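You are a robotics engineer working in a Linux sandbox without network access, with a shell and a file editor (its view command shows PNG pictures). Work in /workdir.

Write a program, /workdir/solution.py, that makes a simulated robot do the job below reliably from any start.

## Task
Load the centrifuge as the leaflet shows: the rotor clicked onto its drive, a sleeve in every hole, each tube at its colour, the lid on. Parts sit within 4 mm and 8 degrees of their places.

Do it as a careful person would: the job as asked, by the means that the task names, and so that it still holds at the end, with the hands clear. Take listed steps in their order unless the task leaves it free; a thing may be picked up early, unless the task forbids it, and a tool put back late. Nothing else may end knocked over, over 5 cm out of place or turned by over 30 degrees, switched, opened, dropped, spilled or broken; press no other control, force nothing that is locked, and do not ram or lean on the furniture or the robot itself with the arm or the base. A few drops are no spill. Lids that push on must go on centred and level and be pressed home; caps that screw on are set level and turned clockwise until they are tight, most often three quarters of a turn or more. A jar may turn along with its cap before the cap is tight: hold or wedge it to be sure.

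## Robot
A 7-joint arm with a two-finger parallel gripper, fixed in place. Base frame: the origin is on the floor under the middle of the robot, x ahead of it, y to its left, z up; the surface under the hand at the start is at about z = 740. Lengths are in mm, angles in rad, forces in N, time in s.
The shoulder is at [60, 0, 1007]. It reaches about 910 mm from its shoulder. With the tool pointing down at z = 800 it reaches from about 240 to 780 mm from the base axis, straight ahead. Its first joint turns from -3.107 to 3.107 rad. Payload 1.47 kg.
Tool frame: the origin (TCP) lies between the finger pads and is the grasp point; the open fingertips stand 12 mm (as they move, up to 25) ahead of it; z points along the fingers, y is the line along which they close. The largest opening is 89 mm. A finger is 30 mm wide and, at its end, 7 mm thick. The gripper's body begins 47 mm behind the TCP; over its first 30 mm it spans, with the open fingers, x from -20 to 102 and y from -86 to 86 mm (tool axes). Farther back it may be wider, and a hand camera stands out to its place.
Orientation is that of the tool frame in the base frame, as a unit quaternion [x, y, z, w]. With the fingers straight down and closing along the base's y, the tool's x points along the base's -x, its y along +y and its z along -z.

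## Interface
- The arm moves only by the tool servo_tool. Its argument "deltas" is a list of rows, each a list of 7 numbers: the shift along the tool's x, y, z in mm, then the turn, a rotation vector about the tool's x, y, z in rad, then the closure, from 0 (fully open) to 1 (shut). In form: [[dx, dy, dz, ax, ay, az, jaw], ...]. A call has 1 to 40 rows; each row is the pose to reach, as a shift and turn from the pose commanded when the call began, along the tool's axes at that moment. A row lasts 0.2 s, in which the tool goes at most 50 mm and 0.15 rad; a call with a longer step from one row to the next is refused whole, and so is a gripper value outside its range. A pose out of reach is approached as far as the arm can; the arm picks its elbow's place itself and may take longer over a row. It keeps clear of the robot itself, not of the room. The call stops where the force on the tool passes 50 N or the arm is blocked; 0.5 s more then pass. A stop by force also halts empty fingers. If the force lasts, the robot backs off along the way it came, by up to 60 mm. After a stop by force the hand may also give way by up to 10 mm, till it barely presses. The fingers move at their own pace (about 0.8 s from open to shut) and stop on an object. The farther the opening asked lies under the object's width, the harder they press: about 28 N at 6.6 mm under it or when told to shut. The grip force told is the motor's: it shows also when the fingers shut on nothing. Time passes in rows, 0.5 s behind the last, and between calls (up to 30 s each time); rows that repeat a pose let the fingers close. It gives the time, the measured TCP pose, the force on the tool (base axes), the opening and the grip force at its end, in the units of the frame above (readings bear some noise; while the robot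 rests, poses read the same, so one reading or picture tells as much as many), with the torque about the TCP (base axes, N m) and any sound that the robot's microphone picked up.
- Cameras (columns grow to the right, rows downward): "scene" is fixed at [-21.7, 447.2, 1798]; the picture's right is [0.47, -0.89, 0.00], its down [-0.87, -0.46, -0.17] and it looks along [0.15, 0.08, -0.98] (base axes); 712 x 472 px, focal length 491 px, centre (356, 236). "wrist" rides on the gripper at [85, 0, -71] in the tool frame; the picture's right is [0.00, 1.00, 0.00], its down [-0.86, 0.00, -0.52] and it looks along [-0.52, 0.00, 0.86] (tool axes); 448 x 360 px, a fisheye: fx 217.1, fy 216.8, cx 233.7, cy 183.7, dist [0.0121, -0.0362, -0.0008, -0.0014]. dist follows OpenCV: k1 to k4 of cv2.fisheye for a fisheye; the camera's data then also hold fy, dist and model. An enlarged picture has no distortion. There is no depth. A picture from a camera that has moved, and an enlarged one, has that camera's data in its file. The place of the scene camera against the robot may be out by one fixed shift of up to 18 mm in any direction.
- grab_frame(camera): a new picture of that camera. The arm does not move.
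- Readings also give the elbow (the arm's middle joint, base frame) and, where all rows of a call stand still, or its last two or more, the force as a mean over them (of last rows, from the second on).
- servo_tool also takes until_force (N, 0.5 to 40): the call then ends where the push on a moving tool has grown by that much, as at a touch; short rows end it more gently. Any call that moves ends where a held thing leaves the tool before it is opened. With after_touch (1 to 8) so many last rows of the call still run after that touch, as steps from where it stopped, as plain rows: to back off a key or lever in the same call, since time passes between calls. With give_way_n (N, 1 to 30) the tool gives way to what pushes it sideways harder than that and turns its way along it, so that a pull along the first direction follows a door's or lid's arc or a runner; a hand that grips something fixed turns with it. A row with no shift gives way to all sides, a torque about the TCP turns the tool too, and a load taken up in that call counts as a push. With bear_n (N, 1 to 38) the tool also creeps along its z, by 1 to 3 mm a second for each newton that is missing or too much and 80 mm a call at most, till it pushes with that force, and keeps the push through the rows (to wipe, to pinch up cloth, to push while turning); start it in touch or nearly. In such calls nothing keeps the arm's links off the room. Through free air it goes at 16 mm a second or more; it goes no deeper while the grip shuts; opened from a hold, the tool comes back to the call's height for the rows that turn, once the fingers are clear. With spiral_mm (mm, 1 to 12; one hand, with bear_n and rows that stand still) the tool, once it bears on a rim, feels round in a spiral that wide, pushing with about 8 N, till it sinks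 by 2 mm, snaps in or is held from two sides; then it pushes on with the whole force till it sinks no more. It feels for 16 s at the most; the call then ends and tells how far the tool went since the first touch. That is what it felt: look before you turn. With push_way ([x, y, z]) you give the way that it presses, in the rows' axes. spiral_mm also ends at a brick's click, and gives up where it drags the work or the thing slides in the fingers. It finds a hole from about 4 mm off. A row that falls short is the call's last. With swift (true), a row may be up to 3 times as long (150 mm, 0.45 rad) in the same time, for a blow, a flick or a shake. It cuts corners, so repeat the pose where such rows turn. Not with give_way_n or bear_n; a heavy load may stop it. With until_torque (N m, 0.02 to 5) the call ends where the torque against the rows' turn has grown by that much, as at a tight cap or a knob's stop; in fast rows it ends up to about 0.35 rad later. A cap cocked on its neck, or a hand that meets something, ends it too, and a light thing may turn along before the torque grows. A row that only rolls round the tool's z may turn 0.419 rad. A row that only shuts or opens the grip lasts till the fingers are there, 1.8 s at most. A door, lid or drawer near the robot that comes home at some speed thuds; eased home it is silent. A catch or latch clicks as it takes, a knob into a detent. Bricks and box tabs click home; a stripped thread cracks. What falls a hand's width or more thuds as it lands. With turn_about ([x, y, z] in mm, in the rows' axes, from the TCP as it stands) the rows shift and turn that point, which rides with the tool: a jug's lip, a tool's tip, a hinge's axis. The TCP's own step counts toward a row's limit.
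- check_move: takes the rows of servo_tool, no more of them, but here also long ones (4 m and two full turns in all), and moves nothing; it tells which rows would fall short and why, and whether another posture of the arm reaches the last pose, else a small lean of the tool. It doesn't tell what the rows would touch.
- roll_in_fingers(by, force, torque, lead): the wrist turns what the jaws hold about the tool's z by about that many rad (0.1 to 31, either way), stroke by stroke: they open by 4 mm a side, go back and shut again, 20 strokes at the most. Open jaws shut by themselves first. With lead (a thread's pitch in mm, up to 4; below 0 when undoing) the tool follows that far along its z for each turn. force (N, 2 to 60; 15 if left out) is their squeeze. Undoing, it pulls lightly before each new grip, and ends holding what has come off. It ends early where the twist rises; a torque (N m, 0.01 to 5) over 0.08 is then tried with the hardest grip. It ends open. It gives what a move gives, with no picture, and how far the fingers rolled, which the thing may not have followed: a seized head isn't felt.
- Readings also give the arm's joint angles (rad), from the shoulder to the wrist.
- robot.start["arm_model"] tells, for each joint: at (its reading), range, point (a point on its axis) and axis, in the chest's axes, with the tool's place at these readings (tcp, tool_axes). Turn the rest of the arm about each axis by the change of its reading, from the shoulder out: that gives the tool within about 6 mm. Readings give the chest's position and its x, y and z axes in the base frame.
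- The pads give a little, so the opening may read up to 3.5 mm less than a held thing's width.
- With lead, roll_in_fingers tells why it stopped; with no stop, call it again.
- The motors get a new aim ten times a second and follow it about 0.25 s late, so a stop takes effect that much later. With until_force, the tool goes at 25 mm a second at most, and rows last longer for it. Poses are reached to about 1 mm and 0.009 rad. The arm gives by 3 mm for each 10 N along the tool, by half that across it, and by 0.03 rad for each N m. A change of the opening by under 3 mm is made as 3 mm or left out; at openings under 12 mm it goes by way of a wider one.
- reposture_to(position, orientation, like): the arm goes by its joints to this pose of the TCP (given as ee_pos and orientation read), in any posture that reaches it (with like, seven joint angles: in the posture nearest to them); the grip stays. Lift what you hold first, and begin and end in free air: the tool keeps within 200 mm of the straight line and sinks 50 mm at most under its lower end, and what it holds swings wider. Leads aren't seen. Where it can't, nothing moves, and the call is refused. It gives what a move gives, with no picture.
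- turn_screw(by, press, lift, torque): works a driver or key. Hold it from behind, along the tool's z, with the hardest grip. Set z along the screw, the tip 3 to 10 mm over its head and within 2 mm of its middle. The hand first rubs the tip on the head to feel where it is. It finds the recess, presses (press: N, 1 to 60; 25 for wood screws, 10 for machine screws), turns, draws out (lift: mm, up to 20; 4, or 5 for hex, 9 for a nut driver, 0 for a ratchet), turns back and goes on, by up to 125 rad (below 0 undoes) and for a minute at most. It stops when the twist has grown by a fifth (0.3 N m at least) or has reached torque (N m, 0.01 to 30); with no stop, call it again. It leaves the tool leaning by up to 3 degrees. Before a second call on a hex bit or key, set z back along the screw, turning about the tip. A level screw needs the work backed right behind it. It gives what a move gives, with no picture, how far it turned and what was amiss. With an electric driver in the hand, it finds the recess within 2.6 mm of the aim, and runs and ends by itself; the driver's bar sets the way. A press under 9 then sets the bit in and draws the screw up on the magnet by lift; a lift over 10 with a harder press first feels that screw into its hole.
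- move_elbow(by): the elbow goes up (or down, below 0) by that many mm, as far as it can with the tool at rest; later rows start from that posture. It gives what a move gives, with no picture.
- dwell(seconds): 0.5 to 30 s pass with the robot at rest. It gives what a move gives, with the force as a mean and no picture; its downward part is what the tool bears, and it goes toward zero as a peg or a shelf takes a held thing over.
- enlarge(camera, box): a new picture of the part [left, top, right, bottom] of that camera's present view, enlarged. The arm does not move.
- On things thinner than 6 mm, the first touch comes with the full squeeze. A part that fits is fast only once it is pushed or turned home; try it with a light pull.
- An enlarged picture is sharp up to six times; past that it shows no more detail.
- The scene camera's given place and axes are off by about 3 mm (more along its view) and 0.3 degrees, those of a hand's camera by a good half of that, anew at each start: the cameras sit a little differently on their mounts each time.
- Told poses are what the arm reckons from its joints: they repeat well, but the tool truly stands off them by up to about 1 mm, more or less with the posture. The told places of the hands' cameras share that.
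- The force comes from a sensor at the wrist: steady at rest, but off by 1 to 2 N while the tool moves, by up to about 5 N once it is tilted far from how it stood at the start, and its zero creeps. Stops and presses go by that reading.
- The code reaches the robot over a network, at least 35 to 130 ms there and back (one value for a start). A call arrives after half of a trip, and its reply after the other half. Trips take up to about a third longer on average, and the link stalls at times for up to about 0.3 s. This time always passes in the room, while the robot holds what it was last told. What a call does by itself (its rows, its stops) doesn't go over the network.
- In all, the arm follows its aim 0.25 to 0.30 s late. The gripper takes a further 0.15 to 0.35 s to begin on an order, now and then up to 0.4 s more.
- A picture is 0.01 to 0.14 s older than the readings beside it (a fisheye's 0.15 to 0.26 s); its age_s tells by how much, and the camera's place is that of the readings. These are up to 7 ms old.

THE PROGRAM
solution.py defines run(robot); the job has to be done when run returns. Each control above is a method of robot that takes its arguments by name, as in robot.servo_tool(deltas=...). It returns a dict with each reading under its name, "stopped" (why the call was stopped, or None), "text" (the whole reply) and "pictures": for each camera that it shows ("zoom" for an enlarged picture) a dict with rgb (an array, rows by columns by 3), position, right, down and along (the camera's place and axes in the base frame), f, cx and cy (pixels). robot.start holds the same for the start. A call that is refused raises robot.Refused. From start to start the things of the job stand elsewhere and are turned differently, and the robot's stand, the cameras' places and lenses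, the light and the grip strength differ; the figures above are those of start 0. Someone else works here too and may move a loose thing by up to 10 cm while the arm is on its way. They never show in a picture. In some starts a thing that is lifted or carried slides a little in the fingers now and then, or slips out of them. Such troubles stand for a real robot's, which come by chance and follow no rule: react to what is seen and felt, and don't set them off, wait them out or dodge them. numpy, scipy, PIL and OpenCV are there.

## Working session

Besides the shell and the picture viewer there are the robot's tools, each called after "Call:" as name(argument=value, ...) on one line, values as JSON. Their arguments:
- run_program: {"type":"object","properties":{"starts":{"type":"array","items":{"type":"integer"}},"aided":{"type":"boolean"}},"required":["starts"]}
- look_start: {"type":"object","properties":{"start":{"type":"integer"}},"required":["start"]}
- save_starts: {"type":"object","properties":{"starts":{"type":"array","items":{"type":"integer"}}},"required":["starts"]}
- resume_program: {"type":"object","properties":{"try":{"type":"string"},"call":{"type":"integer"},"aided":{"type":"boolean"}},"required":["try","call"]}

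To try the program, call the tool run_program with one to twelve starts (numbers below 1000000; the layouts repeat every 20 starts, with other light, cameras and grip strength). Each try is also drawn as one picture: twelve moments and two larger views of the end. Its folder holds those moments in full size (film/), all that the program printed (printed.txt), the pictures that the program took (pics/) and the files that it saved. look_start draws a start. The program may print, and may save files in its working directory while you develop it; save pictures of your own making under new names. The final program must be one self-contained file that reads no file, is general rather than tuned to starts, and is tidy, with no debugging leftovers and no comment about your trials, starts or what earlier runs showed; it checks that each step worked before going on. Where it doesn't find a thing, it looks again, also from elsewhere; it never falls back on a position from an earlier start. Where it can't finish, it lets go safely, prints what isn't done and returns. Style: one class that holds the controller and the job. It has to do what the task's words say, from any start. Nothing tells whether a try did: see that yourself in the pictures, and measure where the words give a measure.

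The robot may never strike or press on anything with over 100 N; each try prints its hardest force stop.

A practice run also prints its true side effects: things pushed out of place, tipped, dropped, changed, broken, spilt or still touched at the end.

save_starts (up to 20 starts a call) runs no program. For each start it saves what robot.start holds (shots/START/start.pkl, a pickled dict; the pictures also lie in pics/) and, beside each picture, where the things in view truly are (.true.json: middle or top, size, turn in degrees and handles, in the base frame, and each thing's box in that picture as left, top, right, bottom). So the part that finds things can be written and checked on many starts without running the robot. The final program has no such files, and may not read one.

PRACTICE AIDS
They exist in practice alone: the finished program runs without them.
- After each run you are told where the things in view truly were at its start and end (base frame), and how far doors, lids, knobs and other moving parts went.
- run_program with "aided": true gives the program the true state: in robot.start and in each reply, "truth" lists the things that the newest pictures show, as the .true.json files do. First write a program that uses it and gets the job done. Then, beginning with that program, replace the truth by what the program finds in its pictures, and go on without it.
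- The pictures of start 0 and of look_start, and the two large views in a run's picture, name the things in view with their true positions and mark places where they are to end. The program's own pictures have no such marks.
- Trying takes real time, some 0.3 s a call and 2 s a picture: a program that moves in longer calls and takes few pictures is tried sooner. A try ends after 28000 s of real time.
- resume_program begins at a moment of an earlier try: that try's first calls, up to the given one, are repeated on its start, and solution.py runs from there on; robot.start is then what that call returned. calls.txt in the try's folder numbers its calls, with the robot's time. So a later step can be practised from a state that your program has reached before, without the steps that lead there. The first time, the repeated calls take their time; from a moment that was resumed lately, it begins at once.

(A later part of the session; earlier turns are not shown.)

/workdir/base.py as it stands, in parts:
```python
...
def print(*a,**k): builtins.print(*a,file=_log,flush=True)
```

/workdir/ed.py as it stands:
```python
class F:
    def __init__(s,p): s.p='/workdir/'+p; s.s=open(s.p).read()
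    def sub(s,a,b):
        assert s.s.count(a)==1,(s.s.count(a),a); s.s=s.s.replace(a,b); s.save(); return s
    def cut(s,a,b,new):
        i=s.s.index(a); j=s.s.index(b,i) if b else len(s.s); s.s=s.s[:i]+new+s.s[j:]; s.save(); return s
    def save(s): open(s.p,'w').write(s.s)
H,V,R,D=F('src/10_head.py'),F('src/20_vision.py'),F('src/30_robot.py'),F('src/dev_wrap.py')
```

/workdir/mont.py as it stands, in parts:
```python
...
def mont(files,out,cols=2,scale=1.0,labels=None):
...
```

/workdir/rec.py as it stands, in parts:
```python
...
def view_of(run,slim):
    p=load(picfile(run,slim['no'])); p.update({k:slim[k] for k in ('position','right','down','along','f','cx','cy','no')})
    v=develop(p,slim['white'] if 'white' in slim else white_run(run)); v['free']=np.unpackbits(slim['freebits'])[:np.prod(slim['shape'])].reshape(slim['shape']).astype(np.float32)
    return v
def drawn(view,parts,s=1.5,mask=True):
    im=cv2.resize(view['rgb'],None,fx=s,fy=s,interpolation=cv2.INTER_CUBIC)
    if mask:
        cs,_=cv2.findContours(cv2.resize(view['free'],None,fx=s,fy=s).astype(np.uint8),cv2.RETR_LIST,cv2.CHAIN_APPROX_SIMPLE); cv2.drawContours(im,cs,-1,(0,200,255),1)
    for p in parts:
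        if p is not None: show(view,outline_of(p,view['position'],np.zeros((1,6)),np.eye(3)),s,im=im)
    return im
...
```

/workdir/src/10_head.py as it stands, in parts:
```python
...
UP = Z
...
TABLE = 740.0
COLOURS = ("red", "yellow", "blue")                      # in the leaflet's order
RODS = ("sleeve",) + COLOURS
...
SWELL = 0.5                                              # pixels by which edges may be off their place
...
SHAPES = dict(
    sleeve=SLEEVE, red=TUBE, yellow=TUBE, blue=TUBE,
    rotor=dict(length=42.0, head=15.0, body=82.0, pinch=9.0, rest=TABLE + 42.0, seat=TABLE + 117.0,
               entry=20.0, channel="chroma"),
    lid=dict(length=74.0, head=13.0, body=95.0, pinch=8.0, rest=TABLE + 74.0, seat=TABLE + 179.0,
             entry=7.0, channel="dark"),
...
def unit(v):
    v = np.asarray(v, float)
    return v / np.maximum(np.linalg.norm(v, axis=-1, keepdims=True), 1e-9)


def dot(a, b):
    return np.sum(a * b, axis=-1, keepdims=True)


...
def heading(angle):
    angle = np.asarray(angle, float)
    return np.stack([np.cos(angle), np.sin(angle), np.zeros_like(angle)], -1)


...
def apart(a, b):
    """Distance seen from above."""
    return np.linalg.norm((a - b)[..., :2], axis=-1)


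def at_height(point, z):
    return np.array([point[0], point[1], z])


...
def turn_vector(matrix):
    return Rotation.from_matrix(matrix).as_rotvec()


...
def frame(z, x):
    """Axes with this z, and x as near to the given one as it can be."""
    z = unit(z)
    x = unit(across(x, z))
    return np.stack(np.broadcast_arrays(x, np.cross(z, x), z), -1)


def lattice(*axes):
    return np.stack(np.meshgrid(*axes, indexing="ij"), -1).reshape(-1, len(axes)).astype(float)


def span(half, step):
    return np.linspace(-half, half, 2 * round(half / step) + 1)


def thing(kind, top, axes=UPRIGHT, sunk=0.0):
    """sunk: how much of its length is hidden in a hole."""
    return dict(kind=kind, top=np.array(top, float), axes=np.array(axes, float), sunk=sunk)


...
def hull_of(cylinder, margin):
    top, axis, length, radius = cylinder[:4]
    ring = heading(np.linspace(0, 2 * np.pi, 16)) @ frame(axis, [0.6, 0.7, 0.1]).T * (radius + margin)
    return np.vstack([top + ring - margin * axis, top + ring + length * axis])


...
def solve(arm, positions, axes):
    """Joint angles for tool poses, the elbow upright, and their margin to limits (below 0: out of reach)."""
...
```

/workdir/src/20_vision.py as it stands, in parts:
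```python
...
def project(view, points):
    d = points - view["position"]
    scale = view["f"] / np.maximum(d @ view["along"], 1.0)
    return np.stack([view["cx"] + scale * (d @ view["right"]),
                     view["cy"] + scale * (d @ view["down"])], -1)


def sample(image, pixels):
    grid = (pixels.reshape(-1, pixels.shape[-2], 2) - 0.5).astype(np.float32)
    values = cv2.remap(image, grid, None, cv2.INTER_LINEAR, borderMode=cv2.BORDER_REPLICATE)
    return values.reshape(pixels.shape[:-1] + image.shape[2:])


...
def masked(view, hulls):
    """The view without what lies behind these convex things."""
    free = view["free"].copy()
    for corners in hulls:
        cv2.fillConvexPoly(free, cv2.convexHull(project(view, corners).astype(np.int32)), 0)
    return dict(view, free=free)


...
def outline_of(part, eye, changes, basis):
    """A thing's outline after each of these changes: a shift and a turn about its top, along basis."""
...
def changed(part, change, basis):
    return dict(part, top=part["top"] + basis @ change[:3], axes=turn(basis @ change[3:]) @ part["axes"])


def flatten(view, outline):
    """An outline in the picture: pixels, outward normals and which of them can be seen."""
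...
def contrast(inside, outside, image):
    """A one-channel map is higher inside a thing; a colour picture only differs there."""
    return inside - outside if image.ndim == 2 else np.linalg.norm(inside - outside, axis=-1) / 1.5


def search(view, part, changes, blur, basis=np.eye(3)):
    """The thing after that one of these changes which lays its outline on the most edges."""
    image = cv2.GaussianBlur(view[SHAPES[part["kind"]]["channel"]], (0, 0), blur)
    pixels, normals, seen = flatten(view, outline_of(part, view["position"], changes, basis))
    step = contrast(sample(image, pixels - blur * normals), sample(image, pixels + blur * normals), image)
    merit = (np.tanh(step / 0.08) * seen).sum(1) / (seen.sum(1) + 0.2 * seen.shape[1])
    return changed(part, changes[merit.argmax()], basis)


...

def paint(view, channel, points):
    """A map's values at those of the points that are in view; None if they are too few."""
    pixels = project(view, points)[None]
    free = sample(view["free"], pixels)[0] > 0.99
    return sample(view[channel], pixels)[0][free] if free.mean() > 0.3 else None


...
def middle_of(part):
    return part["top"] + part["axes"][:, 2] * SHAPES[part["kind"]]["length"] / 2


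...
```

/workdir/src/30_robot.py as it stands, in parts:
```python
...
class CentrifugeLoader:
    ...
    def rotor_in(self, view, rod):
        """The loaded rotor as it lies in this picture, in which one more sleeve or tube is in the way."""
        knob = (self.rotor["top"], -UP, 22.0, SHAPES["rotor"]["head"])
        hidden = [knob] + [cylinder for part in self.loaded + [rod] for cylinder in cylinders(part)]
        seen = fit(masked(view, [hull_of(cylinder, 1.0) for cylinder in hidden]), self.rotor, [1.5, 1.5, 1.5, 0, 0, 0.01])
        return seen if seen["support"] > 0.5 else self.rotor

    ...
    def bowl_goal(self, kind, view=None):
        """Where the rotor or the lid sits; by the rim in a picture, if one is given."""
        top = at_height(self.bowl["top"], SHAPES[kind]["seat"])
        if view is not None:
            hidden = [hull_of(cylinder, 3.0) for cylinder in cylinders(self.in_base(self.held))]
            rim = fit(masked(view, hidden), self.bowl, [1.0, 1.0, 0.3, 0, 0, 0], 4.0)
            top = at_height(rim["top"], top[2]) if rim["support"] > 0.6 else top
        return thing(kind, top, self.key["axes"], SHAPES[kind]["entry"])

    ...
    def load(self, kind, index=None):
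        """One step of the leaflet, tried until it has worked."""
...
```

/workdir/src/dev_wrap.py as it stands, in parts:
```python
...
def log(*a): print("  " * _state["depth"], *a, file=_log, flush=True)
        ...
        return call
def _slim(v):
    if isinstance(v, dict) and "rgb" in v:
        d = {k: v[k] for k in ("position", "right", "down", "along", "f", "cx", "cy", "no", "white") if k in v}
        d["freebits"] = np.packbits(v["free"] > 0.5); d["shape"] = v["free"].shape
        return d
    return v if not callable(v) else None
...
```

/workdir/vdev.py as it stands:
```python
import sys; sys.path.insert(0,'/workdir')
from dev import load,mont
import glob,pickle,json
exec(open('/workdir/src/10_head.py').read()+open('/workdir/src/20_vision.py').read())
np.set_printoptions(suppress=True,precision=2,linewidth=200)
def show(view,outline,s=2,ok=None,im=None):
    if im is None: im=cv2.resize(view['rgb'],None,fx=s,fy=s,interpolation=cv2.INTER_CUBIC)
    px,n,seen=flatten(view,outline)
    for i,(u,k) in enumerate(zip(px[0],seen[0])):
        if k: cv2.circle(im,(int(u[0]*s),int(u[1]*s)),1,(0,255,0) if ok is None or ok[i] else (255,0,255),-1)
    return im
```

Call:
run_program(starts=[41,46,48,57,25,30], aided=true)

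```text
start 41: the program ran to its end; ended at 530 s after 332 calls; force stops 0; side effects: none; picture: runs/027_start41/film.png
truly, at the start (base frame, mm): tube sleeve middle [179.0, 389.0, 771.0], turned 16.0 degrees; red sample tube middle [507.0, 450.0, 785.0], turned -45.0 degrees; tube sleeve middle [259.0, 351.0, 771.0], turned -169.0 degrees; yellow sample tube middle [440.0, 449.0, 785.0], turned -45.0 degrees; tube sleeve middle [388.0, 255.0, 771.0], turned -141.0 degrees; blue sample tube middle [505.0, 384.0, 785.0], turned -45.0 degrees; tube sleeve middle [406.0, 415.0, 775.0], turned -45.0 degrees; red sample tube middle [473.0, 416.0, 785.0], turned -45.0 degrees; tube sleeve middle [439.0, 382.0, 775.0], turned -45.0 degrees; yellow sample tube middle [539.0, 417.0, 785.0], turned -45.0 degrees; tube sleeve middle [471.0, 350.0, 775.0], turned -45.0 degrees; blue sample tube middle [474.0, 483.0, 785.0], turned -45.0 degrees; centrifuge lid middle [212.0, 765.0, 777.0], turned -40.0 degrees; centrifuge rotor middle [52.0, 608.0, 761.0], turned -50.0 degrees; tin lid middle [601.0, 191.0, 757.0], turned -45.0 degrees; centrifuge tube rack middle [456.0, 399.0, 755.0], turned -45.0 degrees
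truly, at the end (base frame, mm): tube sleeve middle [255.0, 408.0, 752.0], turned 147.0 degrees; red sample tube middle [506.0, 449.0, 785.0], turned -46.0 degrees; tube sleeve middle [258.0, 346.0, 771.0], turned -153.0 degrees; yellow sample tube middle [309.0, 524.0, 852.0], turned -44.0 degrees; tube sleeve middle [388.0, 255.0, 771.0], turned -141.0 degrees; blue sample tube middle [536.0, 305.0, 756.0], turned -130.0 degrees; tube sleeve middle [338.0, 503.0, 831.0], turned -92.0 degrees; red sample tube middle [430.0, 383.0, 779.0], turned 3.0 degrees; tube sleeve middle [256.0, 585.0, 830.0], turned 88.0 degrees; yellow sample tube middle [538.0, 416.0, 785.0], turned -45.0 degrees; tube sleeve middle [465.0, 349.0, 792.0], turned -45.0 degrees; blue sample tube middle [435.0, 521.0, 749.0], turned 6.0 degrees; centrifuge lid middle [212.0, 765.0, 777.0], turned -40.0 degrees; centrifuge rotor middle [297.0, 544.0, 836.0], turned -45.0 degrees; centrifuge tube rack middle [455.0, 398.0, 755.0], turned -45.0 degrees; bench centrifuge middle [297.0, 544.0, 796.0], turned -45.0 degrees

start 46: the program ran to its end; ended at 512 s after 325 calls; force stops 0; side effects: ce sleeve on the floor; picture: runs/027_start46/film.png
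truly, at the start (base frame, mm): tube sleeve middle [300.0, 104.0, 771.0], turned 128.0 degrees; red sample tube middle [563.0, -144.0, 785.0], turned -94.0 degrees; tube sleeve middle [355.0, -63.0, 771.0], turned 11.0 degrees; yellow sample tube middle [518.0, -95.0, 785.0], turned -94.0 degrees; tube sleeve middle [416.0, -180.0, 775.0], turned -94.0 degrees; blue sample tube middle [512.0, -186.0, 785.0], turned -94.0 degrees; tube sleeve middle [470.0, -91.0, 775.0], turned -94.0 degrees; red sample tube middle [515.0, -140.0, 785.0], turned -94.0 degrees; tube sleeve middle [467.0, -137.0, 775.0], turned -94.0 degrees; yellow sample tube middle [560.0, -190.0, 785.0], turned -94.0 degrees; tube sleeve middle [464.0, -183.0, 775.0], turned -94.0 degrees; blue sample tube middle [566.0, -98.0, 785.0], turned -94.0 degrees; centrifuge lid middle [629.0, 289.0, 777.0], turned -97.0 degrees; centrifuge rotor middle [392.0, 299.0, 761.0], turned -102.0 degrees; centrifuge tube rack middle [491.0, -139.0, 755.0], turned -94.0 degrees; bench centrifuge middle [495.0, 75.0, 796.0], turned -90.0 degrees
truly, at the end (base frame, mm): tube sleeve middle [300.0, 104.0, 771.0], turned 128.0 degrees; red sample tube middle [561.0, -144.0, 785.0], turned -99.0 degrees; yellow sample tube middle [517.0, -94.0, 785.0], turned -94.0 degrees; tube sleeve middle [468.0, 66.0, 854.0], turned 26.0 degrees; blue sample tube middle [513.0, -187.0, 779.0], turned -109.0 degrees; tube sleeve middle [495.0, 133.0, 830.0], turned 45.0 degrees; red sample tube middle [526.0, -231.0, 748.0], turned 96.0 degrees; tube sleeve middle [495.0, 18.0, 831.0], turned -134.0 degrees; yellow sample tube middle [559.0, -190.0, 785.0], turned -96.0 degrees; tube sleeve middle [504.0, -129.0, 782.0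], turned -46.0 degrees; blue sample tube middle [624.0, -89.0, 749.0], turned -45.0 degrees; centrifuge lid middle [629.0, 289.0, 777.0], turned -97.0 degrees; centrifuge rotor middle [495.0, 75.0, 836.0], turned -90.0 degrees; centrifuge tube rack middle [489.0, -139.0, 755.0], turned -94.0 degrees; bench centrifuge middle [495.0, 75.0, 796.0], turned -90.0 degrees; leaflet middle [855.0, 118.0, 873.0], turned -90.0 degrees
yellow the fingers touched something on the way down

start 48: the program ran to its end; ended at 533 s after 332 calls; force stops 0; side effects: none; picture: runs/027_start48/film.png
truly, at the start (base frame, mm): tube sleeve middle [403.0, 400.0, 771.0], turned 55.0 degrees; red sample tube middle [413.0, 609.0, 785.0], turned 3.0 degrees; tube sleeve middle [419.0, 465.0, 775.0], turned 3.0 degrees; yellow sample tube middle [369.0, 559.0, 785.0], turned 3.0 degrees; tube sleeve middle [460.0, 402.0, 771.0], turned 168.0 degrees; blue sample tube middle [461.0, 564.0, 785.0], turned 3.0 degrees; tube sleeve middle [371.0, 511.0, 775.0], turned 3.0 degrees; red sample tube middle [415.0, 561.0, 785.0], turned 3.0 degrees; tube sleeve middle [417.0, 513.0, 775.0], turned 3.0 degrees; yellow sample tube middle [459.0, 611.0, 785.0], turned 3.0 degrees; tube sleeve middle [515.0, 523.0, 771.0], turned -36.0 degrees; blue sample tube middle [367.0, 607.0, 785.0], turned 3.0 degrees; centrifuge lid middle [8.0, 664.0, 777.0], turned 1.0 degrees; centrifuge rotor middle [5.0, 420.0, 761.0], turned -5.0 degrees; centrifuge tube rack middle [416.0, 537.0, 755.0], turned 3.0 degrees; bench centrifuge middle [225.0, 545.0, 796.0], turned 0.0 degrees
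truly, at the end (base frame, mm): tube sleeve middle [403.0, 423.0, 767.0], turned 25.0 degrees; red sample tube middle [413.0, 608.0, 785.0], turned 14.0 degrees; tube sleeve middle [419.0, 464.0, 775.0], turned 5.0 degrees; yellow sample tube middle [254.0, 596.0, 827.0], turned -13.0 degrees; tube sleeve middle [318.0, 411.0, 752.0], turned 175.0 degrees; blue sample tube middle [506.0, 551.0, 765.0], turned 23.0 degrees; tube sleeve middle [168.0, 545.0, 830.0], turned -136.0 degrees; red sample tube middle [278.0, 654.0, 749.0], turned 39.0 degrees; tube sleeve middle [283.0, 545.0, 830.0], turned 37.0 degrees; yellow sample tube middle [458.0, 610.0, 785.0], turned 3.0 degrees; tube sleeve middle [515.0, 523.0, 771.0], turned -36.0 degrees; blue sample tube middle [403.0, 581.0, 811.0], turned -3.0 degrees; centrifuge lid middle [8.0, 664.0, 777.0], turned 1.0 degrees; centrifuge rotor middle [225.0, 545.0, 836.0], turned 0.0 degrees; centrifuge tube rack middle [416.0, 536.0, 755.0], turned 3.0 degrees; bench centrifuge middle [225.0, 545.0, 796.0], turned 0.0 degrees

start 57: the program ran to its end; ended at 505 s after 332 calls; force stops 0; side effects: none; picture: runs/027_start57/film.png
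truly, at the start (base frame, mm): tube sleeve middle [246.0, -209.0, 771.0], turned 174.0 degrees; red sample tube middle [351.0, -436.0, 785.0], turned -134.0 degrees; tube sleeve middle [190.0, -289.0, 771.0], turned 54.0 degrees; yellow sample tube middle [349.0, -370.0, 785.0], turned -134.0 degrees; tube sleeve middle [138.0, -363.0, 771.0], turned 81.0 degrees; blue sample tube middle [284.0, -436.0, 785.0], turned -134.0 degrees; tube sleeve middle [314.0, -336.0, 775.0], turned -134.0 degrees; red sample tube middle [317.0, -403.0, 785.0], turned -134.0 degrees; tube sleeve middle [282.0, -369.0, 775.0], turned -134.0 degrees; yellow sample tube middle [319.0, -469.0, 785.0], turned -134.0 degrees; tube sleeve middle [218.0, -450.0, 771.0], turned -65.0 degrees; blue sample tube middle [383.0, -403.0, 785.0], turned -134.0 degrees; centrifuge lid middle [674.0, -180.0, 777.0], turned -135.0 degrees; centrifuge rotor middle [512.0, -46.0, 761.0], turned 43.0 degrees; bench centrifuge middle [438.0, -262.0, 796.0], turned -135.0 degrees; black banana plug middle [580.0, 76.0, 747.0], turned -135.0 degrees
truly, at the end (base frame, mm): tube sleeve middle [479.0, -221.0, 830.0], turned -83.0 degrees; red sample tube middle [338.0, -445.0, 800.0], turned -121.0 degrees; tube sleeve middle [190.0, -289.0, 771.0], turned 54.0 degrees; yellow sample tube middle [499.0, -360.0, 749.0], turned -71.0 degrees; tube sleeve middle [139.0, -363.0, 771.0], turned 86.0 degrees; blue sample tube middle [285.0, -436.0, 785.0], turned -137.0 degrees; tube sleeve middle [317.0, -360.0, 781.0], turned -178.0 degrees; red sample tube middle [254.0, -376.0, 779.0], turned -168.0 degrees; tube sleeve middle [327.0, -281.0, 771.0], turned -131.0 degrees; yellow sample tube middle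 [319.0, -469.0, 785.0], turned -135.0 degrees; tube sleeve middle [398.0, -302.0, 830.0], turned 120.0 degrees; blue sample tube middle [540.0, -447.0, 749.0], turned 163.0 degrees; centrifuge lid middle [674.0, -180.0, 777.0], turned -135.0 degrees; centrifuge rotor middle [438.0, -262.0, 836.0], turned 45.0 degrees; leaflet middle [652.0, -513.0, 873.0], turned -138.0 degrees; centrifuge tube rack middle [299.0, -386.0, 755.0], turned -134.0 degrees
blue the fingers touched something on the way down

start 25: the program ran to its end; ended at 527 s after 331 calls; force stops 0; side effects: ce sleeve on the floor; picture: runs/027_start25/film.png
truly, at the start (base frame, mm): tube sleeve middle [237.0, 420.0, 771.0], turned -80.0 degrees; red sample tube middle [527.0, 489.0, 785.0], turned -49.0 degrees; tube sleeve middle [418.0, 394.0, 775.0], turned -49.0 degrees; yellow sample tube middle [461.0, 492.0, 785.0], turned -49.0 degrees; tube sleeve middle [317.0, 345.0, 771.0], turned -84.0 degrees; blue sample tube middle [521.0, 422.0, 785.0], turned -49.0 degrees; tube sleeve middle [424.0, 461.0, 775.0], turned -49.0 degrees; red sample tube middle [491.0, 457.0, 785.0], turned -49.0 degrees; tube sleeve middle [455.0, 426.0, 775.0], turned -49.0 degrees; yellow sample tube middle [557.0, 454.0, 785.0], turned -49.0 degrees; tube sleeve middle [485.0, 391.0, 775.0], turned -49.0 degrees; blue sample tube middle [497.0, 523.0, 785.0], turned -49.0 degrees; centrifuge lid middle [260.0, 797.0, 777.0], turned -43.0 degrees; centrifuge rotor middle [96.0, 653.0, 761.0], turned -30.0 degrees; black banana plug middle [-5.0, 722.0, 747.0], turned -45.0 degrees; black banana plug middle [-36.0, 753.0, 747.0], turned -45.0 degrees
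truly, at the end (base frame, mm): tube sleeve middle [314.0, 556.0, 853.0], turned -158.0 degrees; red sample tube middle [561.0, 532.0, 764.0], turned -111.0 degrees; tube sleeve middle [418.0, 394.0, 775.0], turned -49.0 degrees; yellow sample tube middle [458.0, 360.0, 778.0], turned -129.0 degrees; tube sleeve middle [373.0, 58.0, 12.0], turned 86.0 degrees; blue sample tube middle [614.0, 526.0, 749.0], turned -101.0 degrees; tube sleeve middle [399.0, 434.0, 781.0], turned -50.0 degrees; red sample tube middle [490.0, 457.0, 785.0], turned -93.0 degrees; tube sleeve middle [373.0, 539.0, 831.0], turned -8.0 degrees; yellow sample tube middle [557.0, 453.0, 785.0], turned -49.0 degrees; tube sleeve middle [292.0, 620.0, 830.0], turned 32.0 degrees; blue sample tube middle [495.0, 485.0, 811.0], turned -49.0 degrees; centrifuge lid middle [260.0, 797.0, 777.0], turned -43.0 degrees; centrifuge rotor middle [332.0, 580.0, 836.0], turned -45.0 degrees; centrifuge tube rack middle [472.0, 441.0, 755.0], turned -49.0 degrees; bench centrifuge middle [332.0, 580.0, 796.0], turned -45.0 degrees

start 30: the program ran to its end; ended at 520 s after 336 calls; force stops 0; side effects: none; picture: runs/027_start30/film.png
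truly, at the start (base frame, mm): tube sleeve middle [212.0, 331.0, 771.0], turned 0.0 degrees; red sample tube middle [580.0, 377.0, 785.0], turned -50.0 degrees; tube sleeve middle [470.0, 284.0, 775.0], turned -50.0 degrees; yellow sample tube middle [513.0, 381.0, 785.0], turned -50.0 degrees; tube sleeve middle [432.0, 230.0, 771.0], turned 82.0 degrees; blue sample tube middle [573.0, 311.0, 785.0], turned -50.0 degrees; tube sleeve middle [477.0, 350.0, 775.0], turned -50.0 degrees; red sample tube middle [543.0, 346.0, 785.0], turned -50.0 degrees; tube sleeve middle [506.0, 315.0, 775.0], turned -50.0 degrees; yellow sample tube middle [609.0, 342.0, 785.0], turned -50.0 degrees; tube sleeve middle [536.0, 280.0, 775.0], turned -50.0 degrees; blue sample tube middle [550.0, 412.0, 785.0], turned -50.0 degrees; centrifuge lid middle [250.0, 658.0, 777.0], turned -41.0 degrees; centrifuge rotor middle [112.0, 498.0, 761.0], turned -40.0 degrees; bench centrifuge middle [332.0, 438.0, 796.0], turned -45.0 degrees; centrifuge tube rack middle [525.0, 331.0, 755.0], turned -50.0 degrees
truly, at the end (base frame, mm): tube sleeve middle [345.0, 416.0, 859.0], turned -46.0 degrees; red sample tube middle [762.0, 377.0, 749.0], turned -48.0 degrees; tube sleeve middle [373.0, 398.0, 830.0], turned -152.0 degrees; yellow sample tube middle [421.0, 358.0, 781.0], turned -42.0 degrees; tube sleeve middle [432.0, 230.0, 771.0], turned 82.0 degrees; blue sample tube middle [576.0, 230.0, 754.0], turned -150.0 degrees; tube sleeve middle [292.0, 479.0, 830.0], turned 85.0 degrees; red sample tube middle [541.0, 345.0, 785.0], turned 16.0 degrees; tube sleeve middle [567.0, 342.0, 782.0], turned -45.0 degrees; yellow sample tube middle [608.0, 341.0, 785.0], turned -49.0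 degrees; tube sleeve middle [527.0, 304.0, 780.0], turned 13.0 degrees; blue sample tube middle [498.0, 506.0, 749.0], turned -144.0 degrees; centrifuge lid middle [250.0, 658.0, 777.0], turned -41.0 degrees; centrifuge rotor middle [332.0, 438.0, 836.0], turned -45.0 degrees; centrifuge tube rack middle [523.0, 329.0, 755.0], turned -50.0 degrees; leaflet middle [604.0, 675.0, 873.0], turned -46.0 degrees
```

```bash
cd /workdir && cp -r src keep/src_v3 && cat > tmp/e2.py <<'E'
from ed import *
V.cut('def search(view, part','def paint(', '''def search(views, part, changes, blur, basis=np.eye(3)):
    """The thing after that one of these changes which lays its outline on the most edges."""
    merit = 0.0
    for view in views:
        image = cv2.GaussianBlur(view[SHAPES[part["kind"]]["channel"]], (0, 0), blur)
        pixels, normals, seen = flatten(view, outline_of(part, view["position"], changes, basis))
        step = contrast(sample(image, pixels - blur * normals), sample(image, pixels + blur * normals), image)
        merit += (np.tanh(step / 0.08) * seen).sum(1) / (seen.sum(1) + 0.2 * seen.shape[1])
    return changed(part, changes[merit.argmax()], basis)


def edges_near(view, part, change, basis, reach):
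    """For each point of an outline: how it moves with the pose, how far off an edge lies, and how strong that is."""
    image, nudge = view[SHAPES[part["kind"]]["channel"]], np.array([1e-2] * 3 + [1e-4] * 3)
    nearby = np.vstack([change, change + np.diag(nudge)])
    pixels, normals, seen = flatten(view, outline_of(part, view["position"], nearby, basis))
    slope = np.column_stack([dot(pixels[1:] - pixels[0], normals[0])[..., 0].T / nudge, np.ones(seen.shape[1])])
    offsets = np.arange(-reach - 1, reach + 1.01, 0.25)
    profile = sample(image, pixels[0, :, None] + offsets[:, None] * normals[0, :, None])
    step, offsets = contrast(profile[:, :-6], profile[:, 6:], image), offsets[3:-3]
    peaks = np.zeros(step.shape, bool)
    peaks[:, 1:-1] = (step[:, 1:-1] >= step[:, :-2]) & (step[:, 1:-1] > step[:, 2:])
    merit = peaks * np.tanh(step / 0.05) * np.exp(-0.5 * (offsets / reach) ** 2)
    best = np.clip(merit.argmax(1), 1, len(offsets) - 2)
    before, peak, after = (step[np.arange(len(best)), best + k] for k in (-1, 0, 1))
    shift = offsets[best] + 0.125 * np.clip((after - before) / (2 * peak - before - after + 1e-9), -1, 1)
    found = seen[0] & (merit.max(1) > 0) & (peak > 0.012) & (np.abs(slope[:, :3]).max(1) < 50)
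    return slope, shift, found * np.tanh(peak / 0.04), seen[0]


def fit(views, part, spread, reach=5.0, basis=np.eye(3), start=None):
    """Lay a thing's outline on the edges within reach (pixels), held to its pose by spread.

    Glare makes all edges swell or shrink alike, so that is fitted too. The result's "support"
    is the share of the outline in view that lies on an edge.
    """
    spread, change = np.maximum(np.r_[spread, SWELL], 1e-4), np.zeros(6)
    if start is not None:
        change = np.r_[(start["top"] - part["top"]) @ basis, turn_vector(start["axes"] @ part["axes"].T) @ basis]
    for reach in np.maximum(reach * 0.65 ** np.arange(6), 2.0):
        edges = [edges_near(view, part, change, basis, reach) for view in views]
        slope, shift, strength, seen = (np.concatenate(column) for column in zip(*edges))
        move = np.zeros(7)
        for _ in range(5):
            weight = strength / (1 + ((shift - slope @ move) / (0.35 * reach)) ** 2)
            move = np.linalg.solve(slope.T @ (weight[:, None] * slope) + np.diag(spread ** -2),
                                   slope.T @ (weight * shift) - np.r_[change, 0] / spread ** 2)
        change = change + move[:6]
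    scale = views[0]["f"] / np.linalg.norm(part["top"] - views[0]["position"])
    on_edge = (strength > 0) & (np.abs(shift - slope @ move) < max(0.9, 0.4 * scale))
    return dict(changed(part, change, basis), support=on_edge.sum() / max(seen.sum(), 0.22 * len(seen)))


''')
import re
for f in (V,R):
    f.s=re.sub(r'\b(search|fit)\(view, ',r'\1([view], ',f.s); f.save()
R.sub('fit(masked(view, [hull_of(cylinder, 1.0) for cylinder in hidden]), self.rotor,','fit([masked(view, [hull_of(cylinder, 1.0) for cylinder in hidden])], self.rotor,')
R.sub('fit(masked(view, hidden), self.bowl','fit([masked(view, hidden)], self.bowl')
D.sub('''def _slim(v):
''','''def _slim(v):
    if isinstance(v, list): return [_slim(x) for x in v]
''')
E
python3 - <<'E'
import sys; sys.path.insert(0,'/workdir'); exec(open('/workdir/tmp/e2.py').read())
E
grep -n "search(\|fit(" src/20_vision.py src/30_robot.py | cut -c1-110 | grep -v "\[view\]"
cat > stray.py <<'E'
exec(open('/workdir/rec.py').read().split("if __name__")[0])
import time
RUNS=[f'027_start{n}' for n in (41,46,48,57,25,30)]
def sets(run): return pickle.load(open(f'/workdir/runs/{run}/sets.pkl','rb'))
TN={'sleeve':'tube sleeve',**{c:c+' sample tube' for c in COLOURS}}
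E
cat > tmp/e3.py <<'E'
exec(open('/workdir/stray.py').read())
S=sets(RUNS[0]); print(len(S),[len(s[1]) for s in S]); print([t for t in S[-1][2] if t['tilt']>60][0])
ims=[]
for run,i in ((RUNS[0],7),(RUNS[4],8)):
    for v in sets(run)[i][1]: ims.append(drawn(view_of(run,v),[],1.0))
mont(ims,'tmp/m0.png',3)
E
python3 tmp/e3.py
```

```text
src/20_vision.py:165:def search(views, part, changes, blur, basis=np.eye(3)):
src/20_vision.py:195:def fit(views, part, spread, reach=5.0, basis=np.eye(3), start=None):
src/30_robot.py:307:        seen = fit([masked(view, [hull_of(cylinder, 1.0) for cylinder in hidden])], self.r
src/30_robot.py:443:            rim = fit([masked(view, hidden)], self.bowl, [1.0, 1.0, 0.3, 0, 0, 0], 4.0)
15 [3, 3, 3, 3, 3, 3, 3, 3, 3, 3, 3, 3, 3, 3, 3]
{'name': 'tube sleeve', 'centre': [255.0, 408.0, 752.0], 'size': [26.0, 26.0, 62.0], 'yaw': 147.0, 'tilt': 87, 'foot_top_z': [733.0, 771.0]}
```

View /workdir/tmp/m0.png

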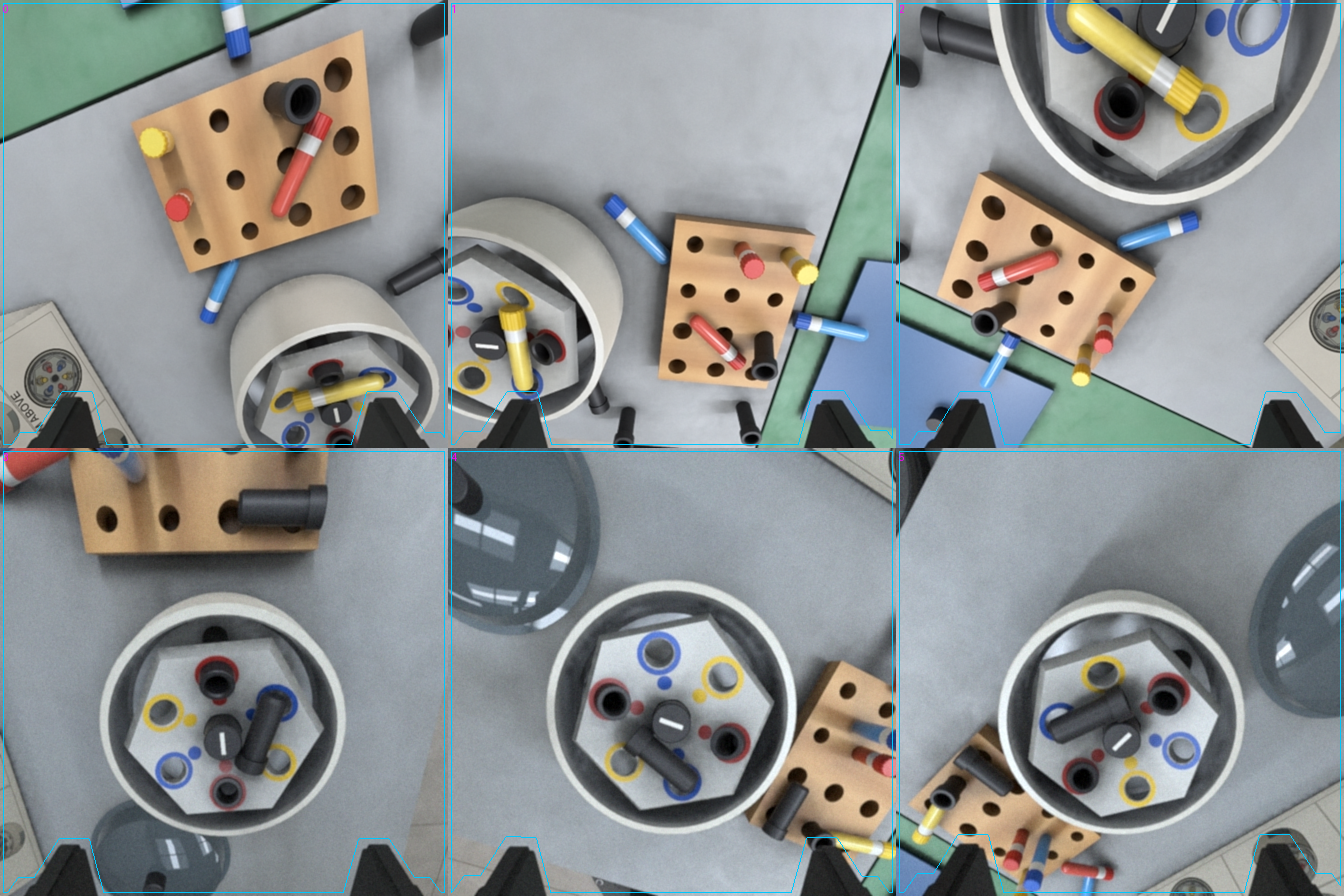

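```bash
cd /workdir && cat > tmp/fallen.py <<'E'
def line_score(views, kind, place):
    """A function that tells how well points lie on the middle line of a sleeve or tube in these pictures."""
    ridges = []
    for view in views:
        radius = SHAPES[kind]["body"] * view["f"] / np.linalg.norm(place - view["position"])
        image = np.log(view["bright"] + 0.1) * -0.7 if kind == "sleeve" else view[kind]
        ridge = cv2.GaussianBlur(image, (0, 0), 0.6 * radius) - cv2.GaussianBlur(image, (0, 0), 1.5 * radius)
        ridges.append(np.tanh(ridge / 0.2) * view["free"])
    return lambda points: sum(sample(ridge, project(view, points)) for view, ridge in zip(views, ridges))


def find_fallen(views, kind, place, count=12):
    """Sleeves or tubes of one kind round a place, however they lie, from pictures taken from several sides."""
    length, score = SHAPES[kind]["length"], line_score(views, kind, place)
    grid = place * [1, 1, 0] + lattice(span(160, 4), span(160, 4), TABLE + np.arange(8, 140, 4)).reshape(81, -1, 3)
    middles = grid.reshape(-1, 3)[np.argsort(-score(grid).ravel())[:4000]]
    ways = unit(np.vstack([heading(np.linspace(0, 2 * np.pi, n, endpoint=False)) * np.sin(tilt) - UP * np.cos(tilt)
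                           for tilt, n in zip(np.linspace(0, np.pi / 2, 7), (1, 6, 12, 17, 21, 23, 24))]))
    steps = np.linspace(-0.42, 0.42, 7)[:, None] * length
    merits = np.stack([score(middles[:, None] + steps * way).mean(1) for way in ways], 1)
    found = []
    for _ in range(count):
        at, way = np.unravel_index(merits.argmax(), merits.shape)
        middle, options = middles[at], []
        merits[np.linalg.norm(middles - middle, axis=1) < 24.0] = -1.0
        for axis in (ways[way], -ways[way]):
            part = thing(kind, middle - axis * length / 2, frame(axis, UP + 0.01 * X))
            part = search(views, part, lattice(span(3, 3), span(3, 3), span(12, 3), span(0.1, 0.1), span(0.1, 0.1), [0]), 2.0, part["axes"])
            options.append(fit(views, part, [4, 4, 4, 0.2, 0.2, 0], 5.0, part["axes"]))
        found.append(max(options, key=lambda option: option["support"]))
    return found
E
cat > tmp/e4.py <<'E'
exec(open('/workdir/stray.py').read()); exec(open('/workdir/tmp/fallen.py').read())
from multiprocessing import Pool
def work(a):
    run,i=a; place,vs,truth=sets(run)[i]; views=[view_of(run,v) for v in vs]; out=[]
    if len(views)<2: return out
    place=at_height(place,TABLE+40)
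    for kind in RODS:
        t0=time.process_time(); found=find_fallen(views,kind,place); dt=time.process_time()-t0
        tr=[t for t in truth if t['name']==TN[kind]]
        for t in tr:
            c=np.array(t['centre'])
            if apart(c,place)>130 or c[2]<700: continue
            j=int(np.argmin([np.linalg.norm(middle_of(p)-c)+ (5 if np.linalg.norm(middle_of(p)-c)>4 else -p['support']) for p in found])); p=found[j]
            out.append(('T',run,i,kind,t['tilt'],c,np.linalg.norm(middle_of(p)-c),np.degrees(np.arccos(-p['axes'][2,2])),p['support'],j,dt))
        for j,p in enumerate(found):
            d=min([np.linalg.norm(middle_of(p)-np.array(t['centre'])) for t in tr]+[999])
            if d>4 and p['support']>0.45: out.append(('F',run,i,kind,0,middle_of(p),d,np.degrees(np.arccos(-p['axes'][2,2])),p['support'],j,dt))
    return out
if __name__=='__main__':
    cv2.setNumThreads(1)
    with Pool(os.cpu_count()) as P: res=sum(P.map(work,[(r,i) for r in RUNS for i in range(len(sets(r)))]),[])
    pickle.dump(res,open('tmp/res.pkl','wb'))
    T=[r for r in res if r[0]=='T']; 
    for name,sel in (('upright',lambda r:r[4]<5),('seated',lambda r:20<r[4]<30 and 825<r[5][2]<835),('fallen',lambda r:r[4]>=5 and not (20<r[4]<30 and 825<r[5][2]<835))):
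        X_=[r for r in T if sel(r)]; ok=[r for r in X_ if r[6]<3 and abs(r[7]-r[4])<6]
        print(name,len(X_),len(ok),'support pct',np.percentile([r[8] for r in ok] or [0],[0,5,25,50]),'err',np.percentile([r[6] for r in ok] or [0],[50,90]),'rank',np.percentile([r[9] for r in ok] or [0],[50,90,100]))
        if name=='fallen':
            for r in X_:
                if not any(r is o for o in ok): print('  miss',r[1][4:],r[2],r[3],r[4],r[5],'d%.1f tilt%.0f s%.2f'%r[6:9])
    F=sorted([r for r in res if r[0]=='F'],key=lambda r:-r[8]); print('false',len(F),'time',np.mean([r[10] for r in T]))
    for r in F[:25]: print('  false',r[1][4:],r[2],r[3],r[5].round(),'d%.1f tilt%.0f s%.2f'%r[6:9])
E
nproc; time python3 tmp/e4.py
```

```text
2
upright 195 118 support pct [0.6  0.68 0.73 0.78] err [1.09 2.28] rank [ 2.  6. 11.]
seated 34 2 support pct [0.63 0.64 0.66 0.68] err [1.63 1.97] rank [0. 0. 0.]
fallen 98 34 support pct [0.71 0.76 0.83 0.87] err [1.2  1.76] rank [3. 7. 9.]
  miss start41 4 blue 101 [536. 305. 756.] d4.5 tilt116 s0.72
  miss start41 5 sleeve 87 [255. 408. 752.] d65.1 tilt0 s0.97
  miss start41 7 red 89 [430. 383. 779.] d5.8 tilt83 s0.70
  miss start41 7 blue 89 [435. 521. 749.] d11.9 tilt139 s0.57
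  miss start41 13 blue 101 [536. 305. 756.] d10.2 tilt164 s0.58
  miss start46 2 sleeve 87 [ 509. -133.  782.] d20.4 tilt173 s0.33
  miss start46 3 sleeve 87 [ 504. -129.  782.] d30.7 tilt26 s0.42
  miss start46 3 blue 89 [624. -89. 749.] d3.9 tilt79 s0.69
  miss start46 4 sleeve 79 [468.  66. 854.] d42.0 tilt159 s0.51
  miss start46 5 sleeve 87 [ 504. -129.  782.] d10.2 tilt18 s0.32
  miss start46 5 red 89 [ 526. -231.  748.] d9.0 tilt15 s0.57
  miss start46 5 blue 89 [624. -89. 749.] d6.8 tilt78 s0.73
  miss start46 6 sleeve 87 [ 504. -129.  782.] d15.5 tilt155 s0.28
  miss start46 7 sleeve 79 [468.  66. 854.] d42.8 tilt149 s0.38
  miss start46 12 sleeve 87 [ 504. -129.  782.] d5.7 tilt107 s0.60
  miss start46 13 blue 89 [624. -89. 749.] d5.3 tilt85 s0.59
  miss start48 1 red 89 [278. 654. 749.] d15.3 tilt169 s0.53
  miss start48 2 yellow 30 [254. 596. 827.] d12.2 tilt168 s0.45
  miss start48 3 sleeve 48 [403. 423. 767.] d32.4 tilt166 s0.48
  miss start48 5 sleeve 48 [403. 423. 767.] d22.9 tilt18 s0.40
  miss start48 5 sleeve 87 [318. 411. 752.] d84.3 tilt18 s0.40
  miss start48 8 red 89 [278. 654. 749.] d106.2 tilt16 s0.43
  miss start48 8 yellow 30 [254. 596. 827.] d6.6 tilt38 s0.45
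  miss start48 9 red 89 [278. 654. 749.] d2.5 tilt103 s0.62
  miss start48 13 sleeve 48 [403. 423. 767.] d31.1 tilt68 s0.41
  miss start48 13 sleeve 87 [318. 411. 752.] d19.3 tilt160 s0.46
  miss start48 14 blue 60 [506. 551. 765.] d6.0 tilt48 s0.57
  miss start57 0 sleeve 86 [ 317. -361.  781.] d34.5 tilt0 s0.84
  miss start57 1 sleeve 86 [ 317. -361.  781.] d35.3 tilt3 s0.76
  miss start57 2 yellow 89 [ 499. -360.  749.] d7.0 tilt33 s0.50
  miss start57 4 sleeve 86 [ 317. -361.  781.] d28.4 tilt139 s0.35
  miss start57 5 sleeve 85 [ 317. -360.  781.] d53.9 tilt163 s0.41
  miss start57 6 sleeve 85 [ 317. -360.  781.] d28.0 tilt153 s0.36
  miss start57 7 yellow 89 [ 499. -360.  749.] d33.7 tilt165 s0.41
  miss start57 12 sleeve 85 [ 317. -360.  781.] d41.2 tilt17 s0.36
  miss start25 0 sleeve 87 [398. 435. 781.] d29.2 tilt170 s0.39
  miss start25 2 sleeve 87 [399. 434. 781.] d41.2 tilt26 s0.43
  miss start25 2 yellow 90 [458. 360. 778.] d10.1 tilt172 s0.61
  miss start25 3 sleeve 87 [399. 434. 781.] d28.0 tilt170 s0.35
  miss start25 4 sleeve 87 [399. 434. 781.] d32.2 tilt167 s0.46
  miss start25 4 yellow 90 [458. 360. 778.] d2.9 tilt98 s0.71
  miss start25 5 sleeve 92 [314. 556. 853.] d49.8 tilt173 s0.41
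  miss start25 5 sleeve 87 [399. 434. 781.] d13.7 tilt116 s0.48
  miss start25 6 sleeve 87 [399. 434. 781.] d31.7 tilt134 s0.55
  miss start25 6 yellow 90 [458. 360. 778.] d3.9 tilt168 s0.65
  miss start25 7 sleeve 87 [399. 434. 781.] d34.0 tilt163 s0.38
  miss start25 8 sleeve 92 [314. 556. 853.] d45.7 tilt146 s0.51
  miss start25 13 sleeve 87 [399. 434. 781.] d25.2 tilt158 s0.47
  miss start30 0 sleeve 87 [570. 333. 782.] d42.7 tilt17 s0.39
  miss start30 1 sleeve 87 [564. 333. 782.] d32.5 tilt170 s0.54
  miss start30 3 sleeve 87 [569. 341. 782.] d20.7 tilt137 s0.39
  miss start30 3 sleeve 134 [543. 312. 801.] d19.9 tilt141 s0.39
  miss start30 4 sleeve 87 [569. 341. 782.] d31.1 tilt173 s0.39
  miss start30 4 sleeve 134 [542. 312. 801.] d19.1 tilt144 s0.42
  miss start30 4 blue 89 [498. 506. 749.] d15.1 tilt160 s0.52
  miss start30 5 sleeve 85 [345. 416. 859.] d30.0 tilt174 s0.42
  miss start30 6 sleeve 87 [567. 342. 782.] d21.4 tilt164 s0.41
  miss start30 6 sleeve 90 [527. 304. 780.] d21.7 tilt158 s0.33
  miss start30 7 sleeve 87 [567. 342. 782.] d21.2 tilt150 s0.39
  miss start30 7 sleeve 90 [527. 304. 780.] d17.0 tilt157 s0.33
  miss start30 8 sleeve 85 [345. 416. 859.] d20.1 tilt161 s0.38
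  miss start30 13 sleeve 90 [527. 304. 780.] d20.0 tilt163 s0.34
  miss start30 14 sleeve 87 [567. 342. 782.] d29.2 tilt177 s0.43
  miss start30 14 blue 89 [498. 506. 749.] d7.2 tilt162 s0.56
false 1718 time 1.813547953296638
  false start46 5 blue [624. -90. 756.] d6.8 tilt78 s0.73
  false start48 9 red [410. 610. 798.] d13.5 tilt9 s0.73
  false start41 4 blue [537. 305. 760.] d4.5 tilt116 s0.72
  false start30 10 blue [352. 481. 836.] d171.8 tilt140 s0.71
  false start41 14 blue [437. 521. 757.] d8.5 tilt99 s0.70
  false start25 13 sleeve [629. 232. 770.] d266.0 tilt150 s0.70
  false start41 7 red [428. 382. 774.] d5.8 tilt83 s0.70
  false start46 5 red [ 561. -144.  795.] d9.6 tilt179 s0.70
  false start25 1 blue [523. 419. 786.] d4.2 tilt5 s0.70
  false start25 2 sleeve [422. 390. 776.] d5.5 tilt11 s0.69
  false start46 0 blue [ 509. -185.  825.] d39.7 tilt170 s0.69
  false start25 13 yellow [557. 453. 812.] d26.6 tilt178 s0.69
  false start41 10 blue [294. 610. 869.] d205.1 tilt135 s0.69
  false start41 14 yellow [538. 418. 838.] d53.4 tilt178 s0.69
  false start25 10 blue [332. 639. 871.] d232.0 tilt142 s0.68
  false start57 4 red [ 352. -435.  793.] d8.2 tilt2 s0.68
  false start57 4 red [ 352. -435.  793.] d8.4 tilt2 s0.67
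  false start48 9 blue [163. 843. 795.] d356.3 tilt153 s0.67
  false start41 4 blue [473. 486. 786.] d4.0 tilt8 s0.67
  false start41 10 blue [293. 603. 878.] d208.6 tilt27 s0.67
  false start25 7 blue [581. 528. 781.] d46.0 tilt169 s0.67
  false start30 4 blue [572. 308. 795.] d10.6 tilt5 s0.67
  false start30 1 blue [561. 410. 787.] d12.7 tilt20 s0.67
  false start48 9 blue [305. 818. 783.] d258.3 tilt164 s0.66
  false start25 6 yellow [445. 367. 766.] d18.8 tilt158 s0.66
real	5m37.984s
user	10m36.110s
sys	0m32.713s
```

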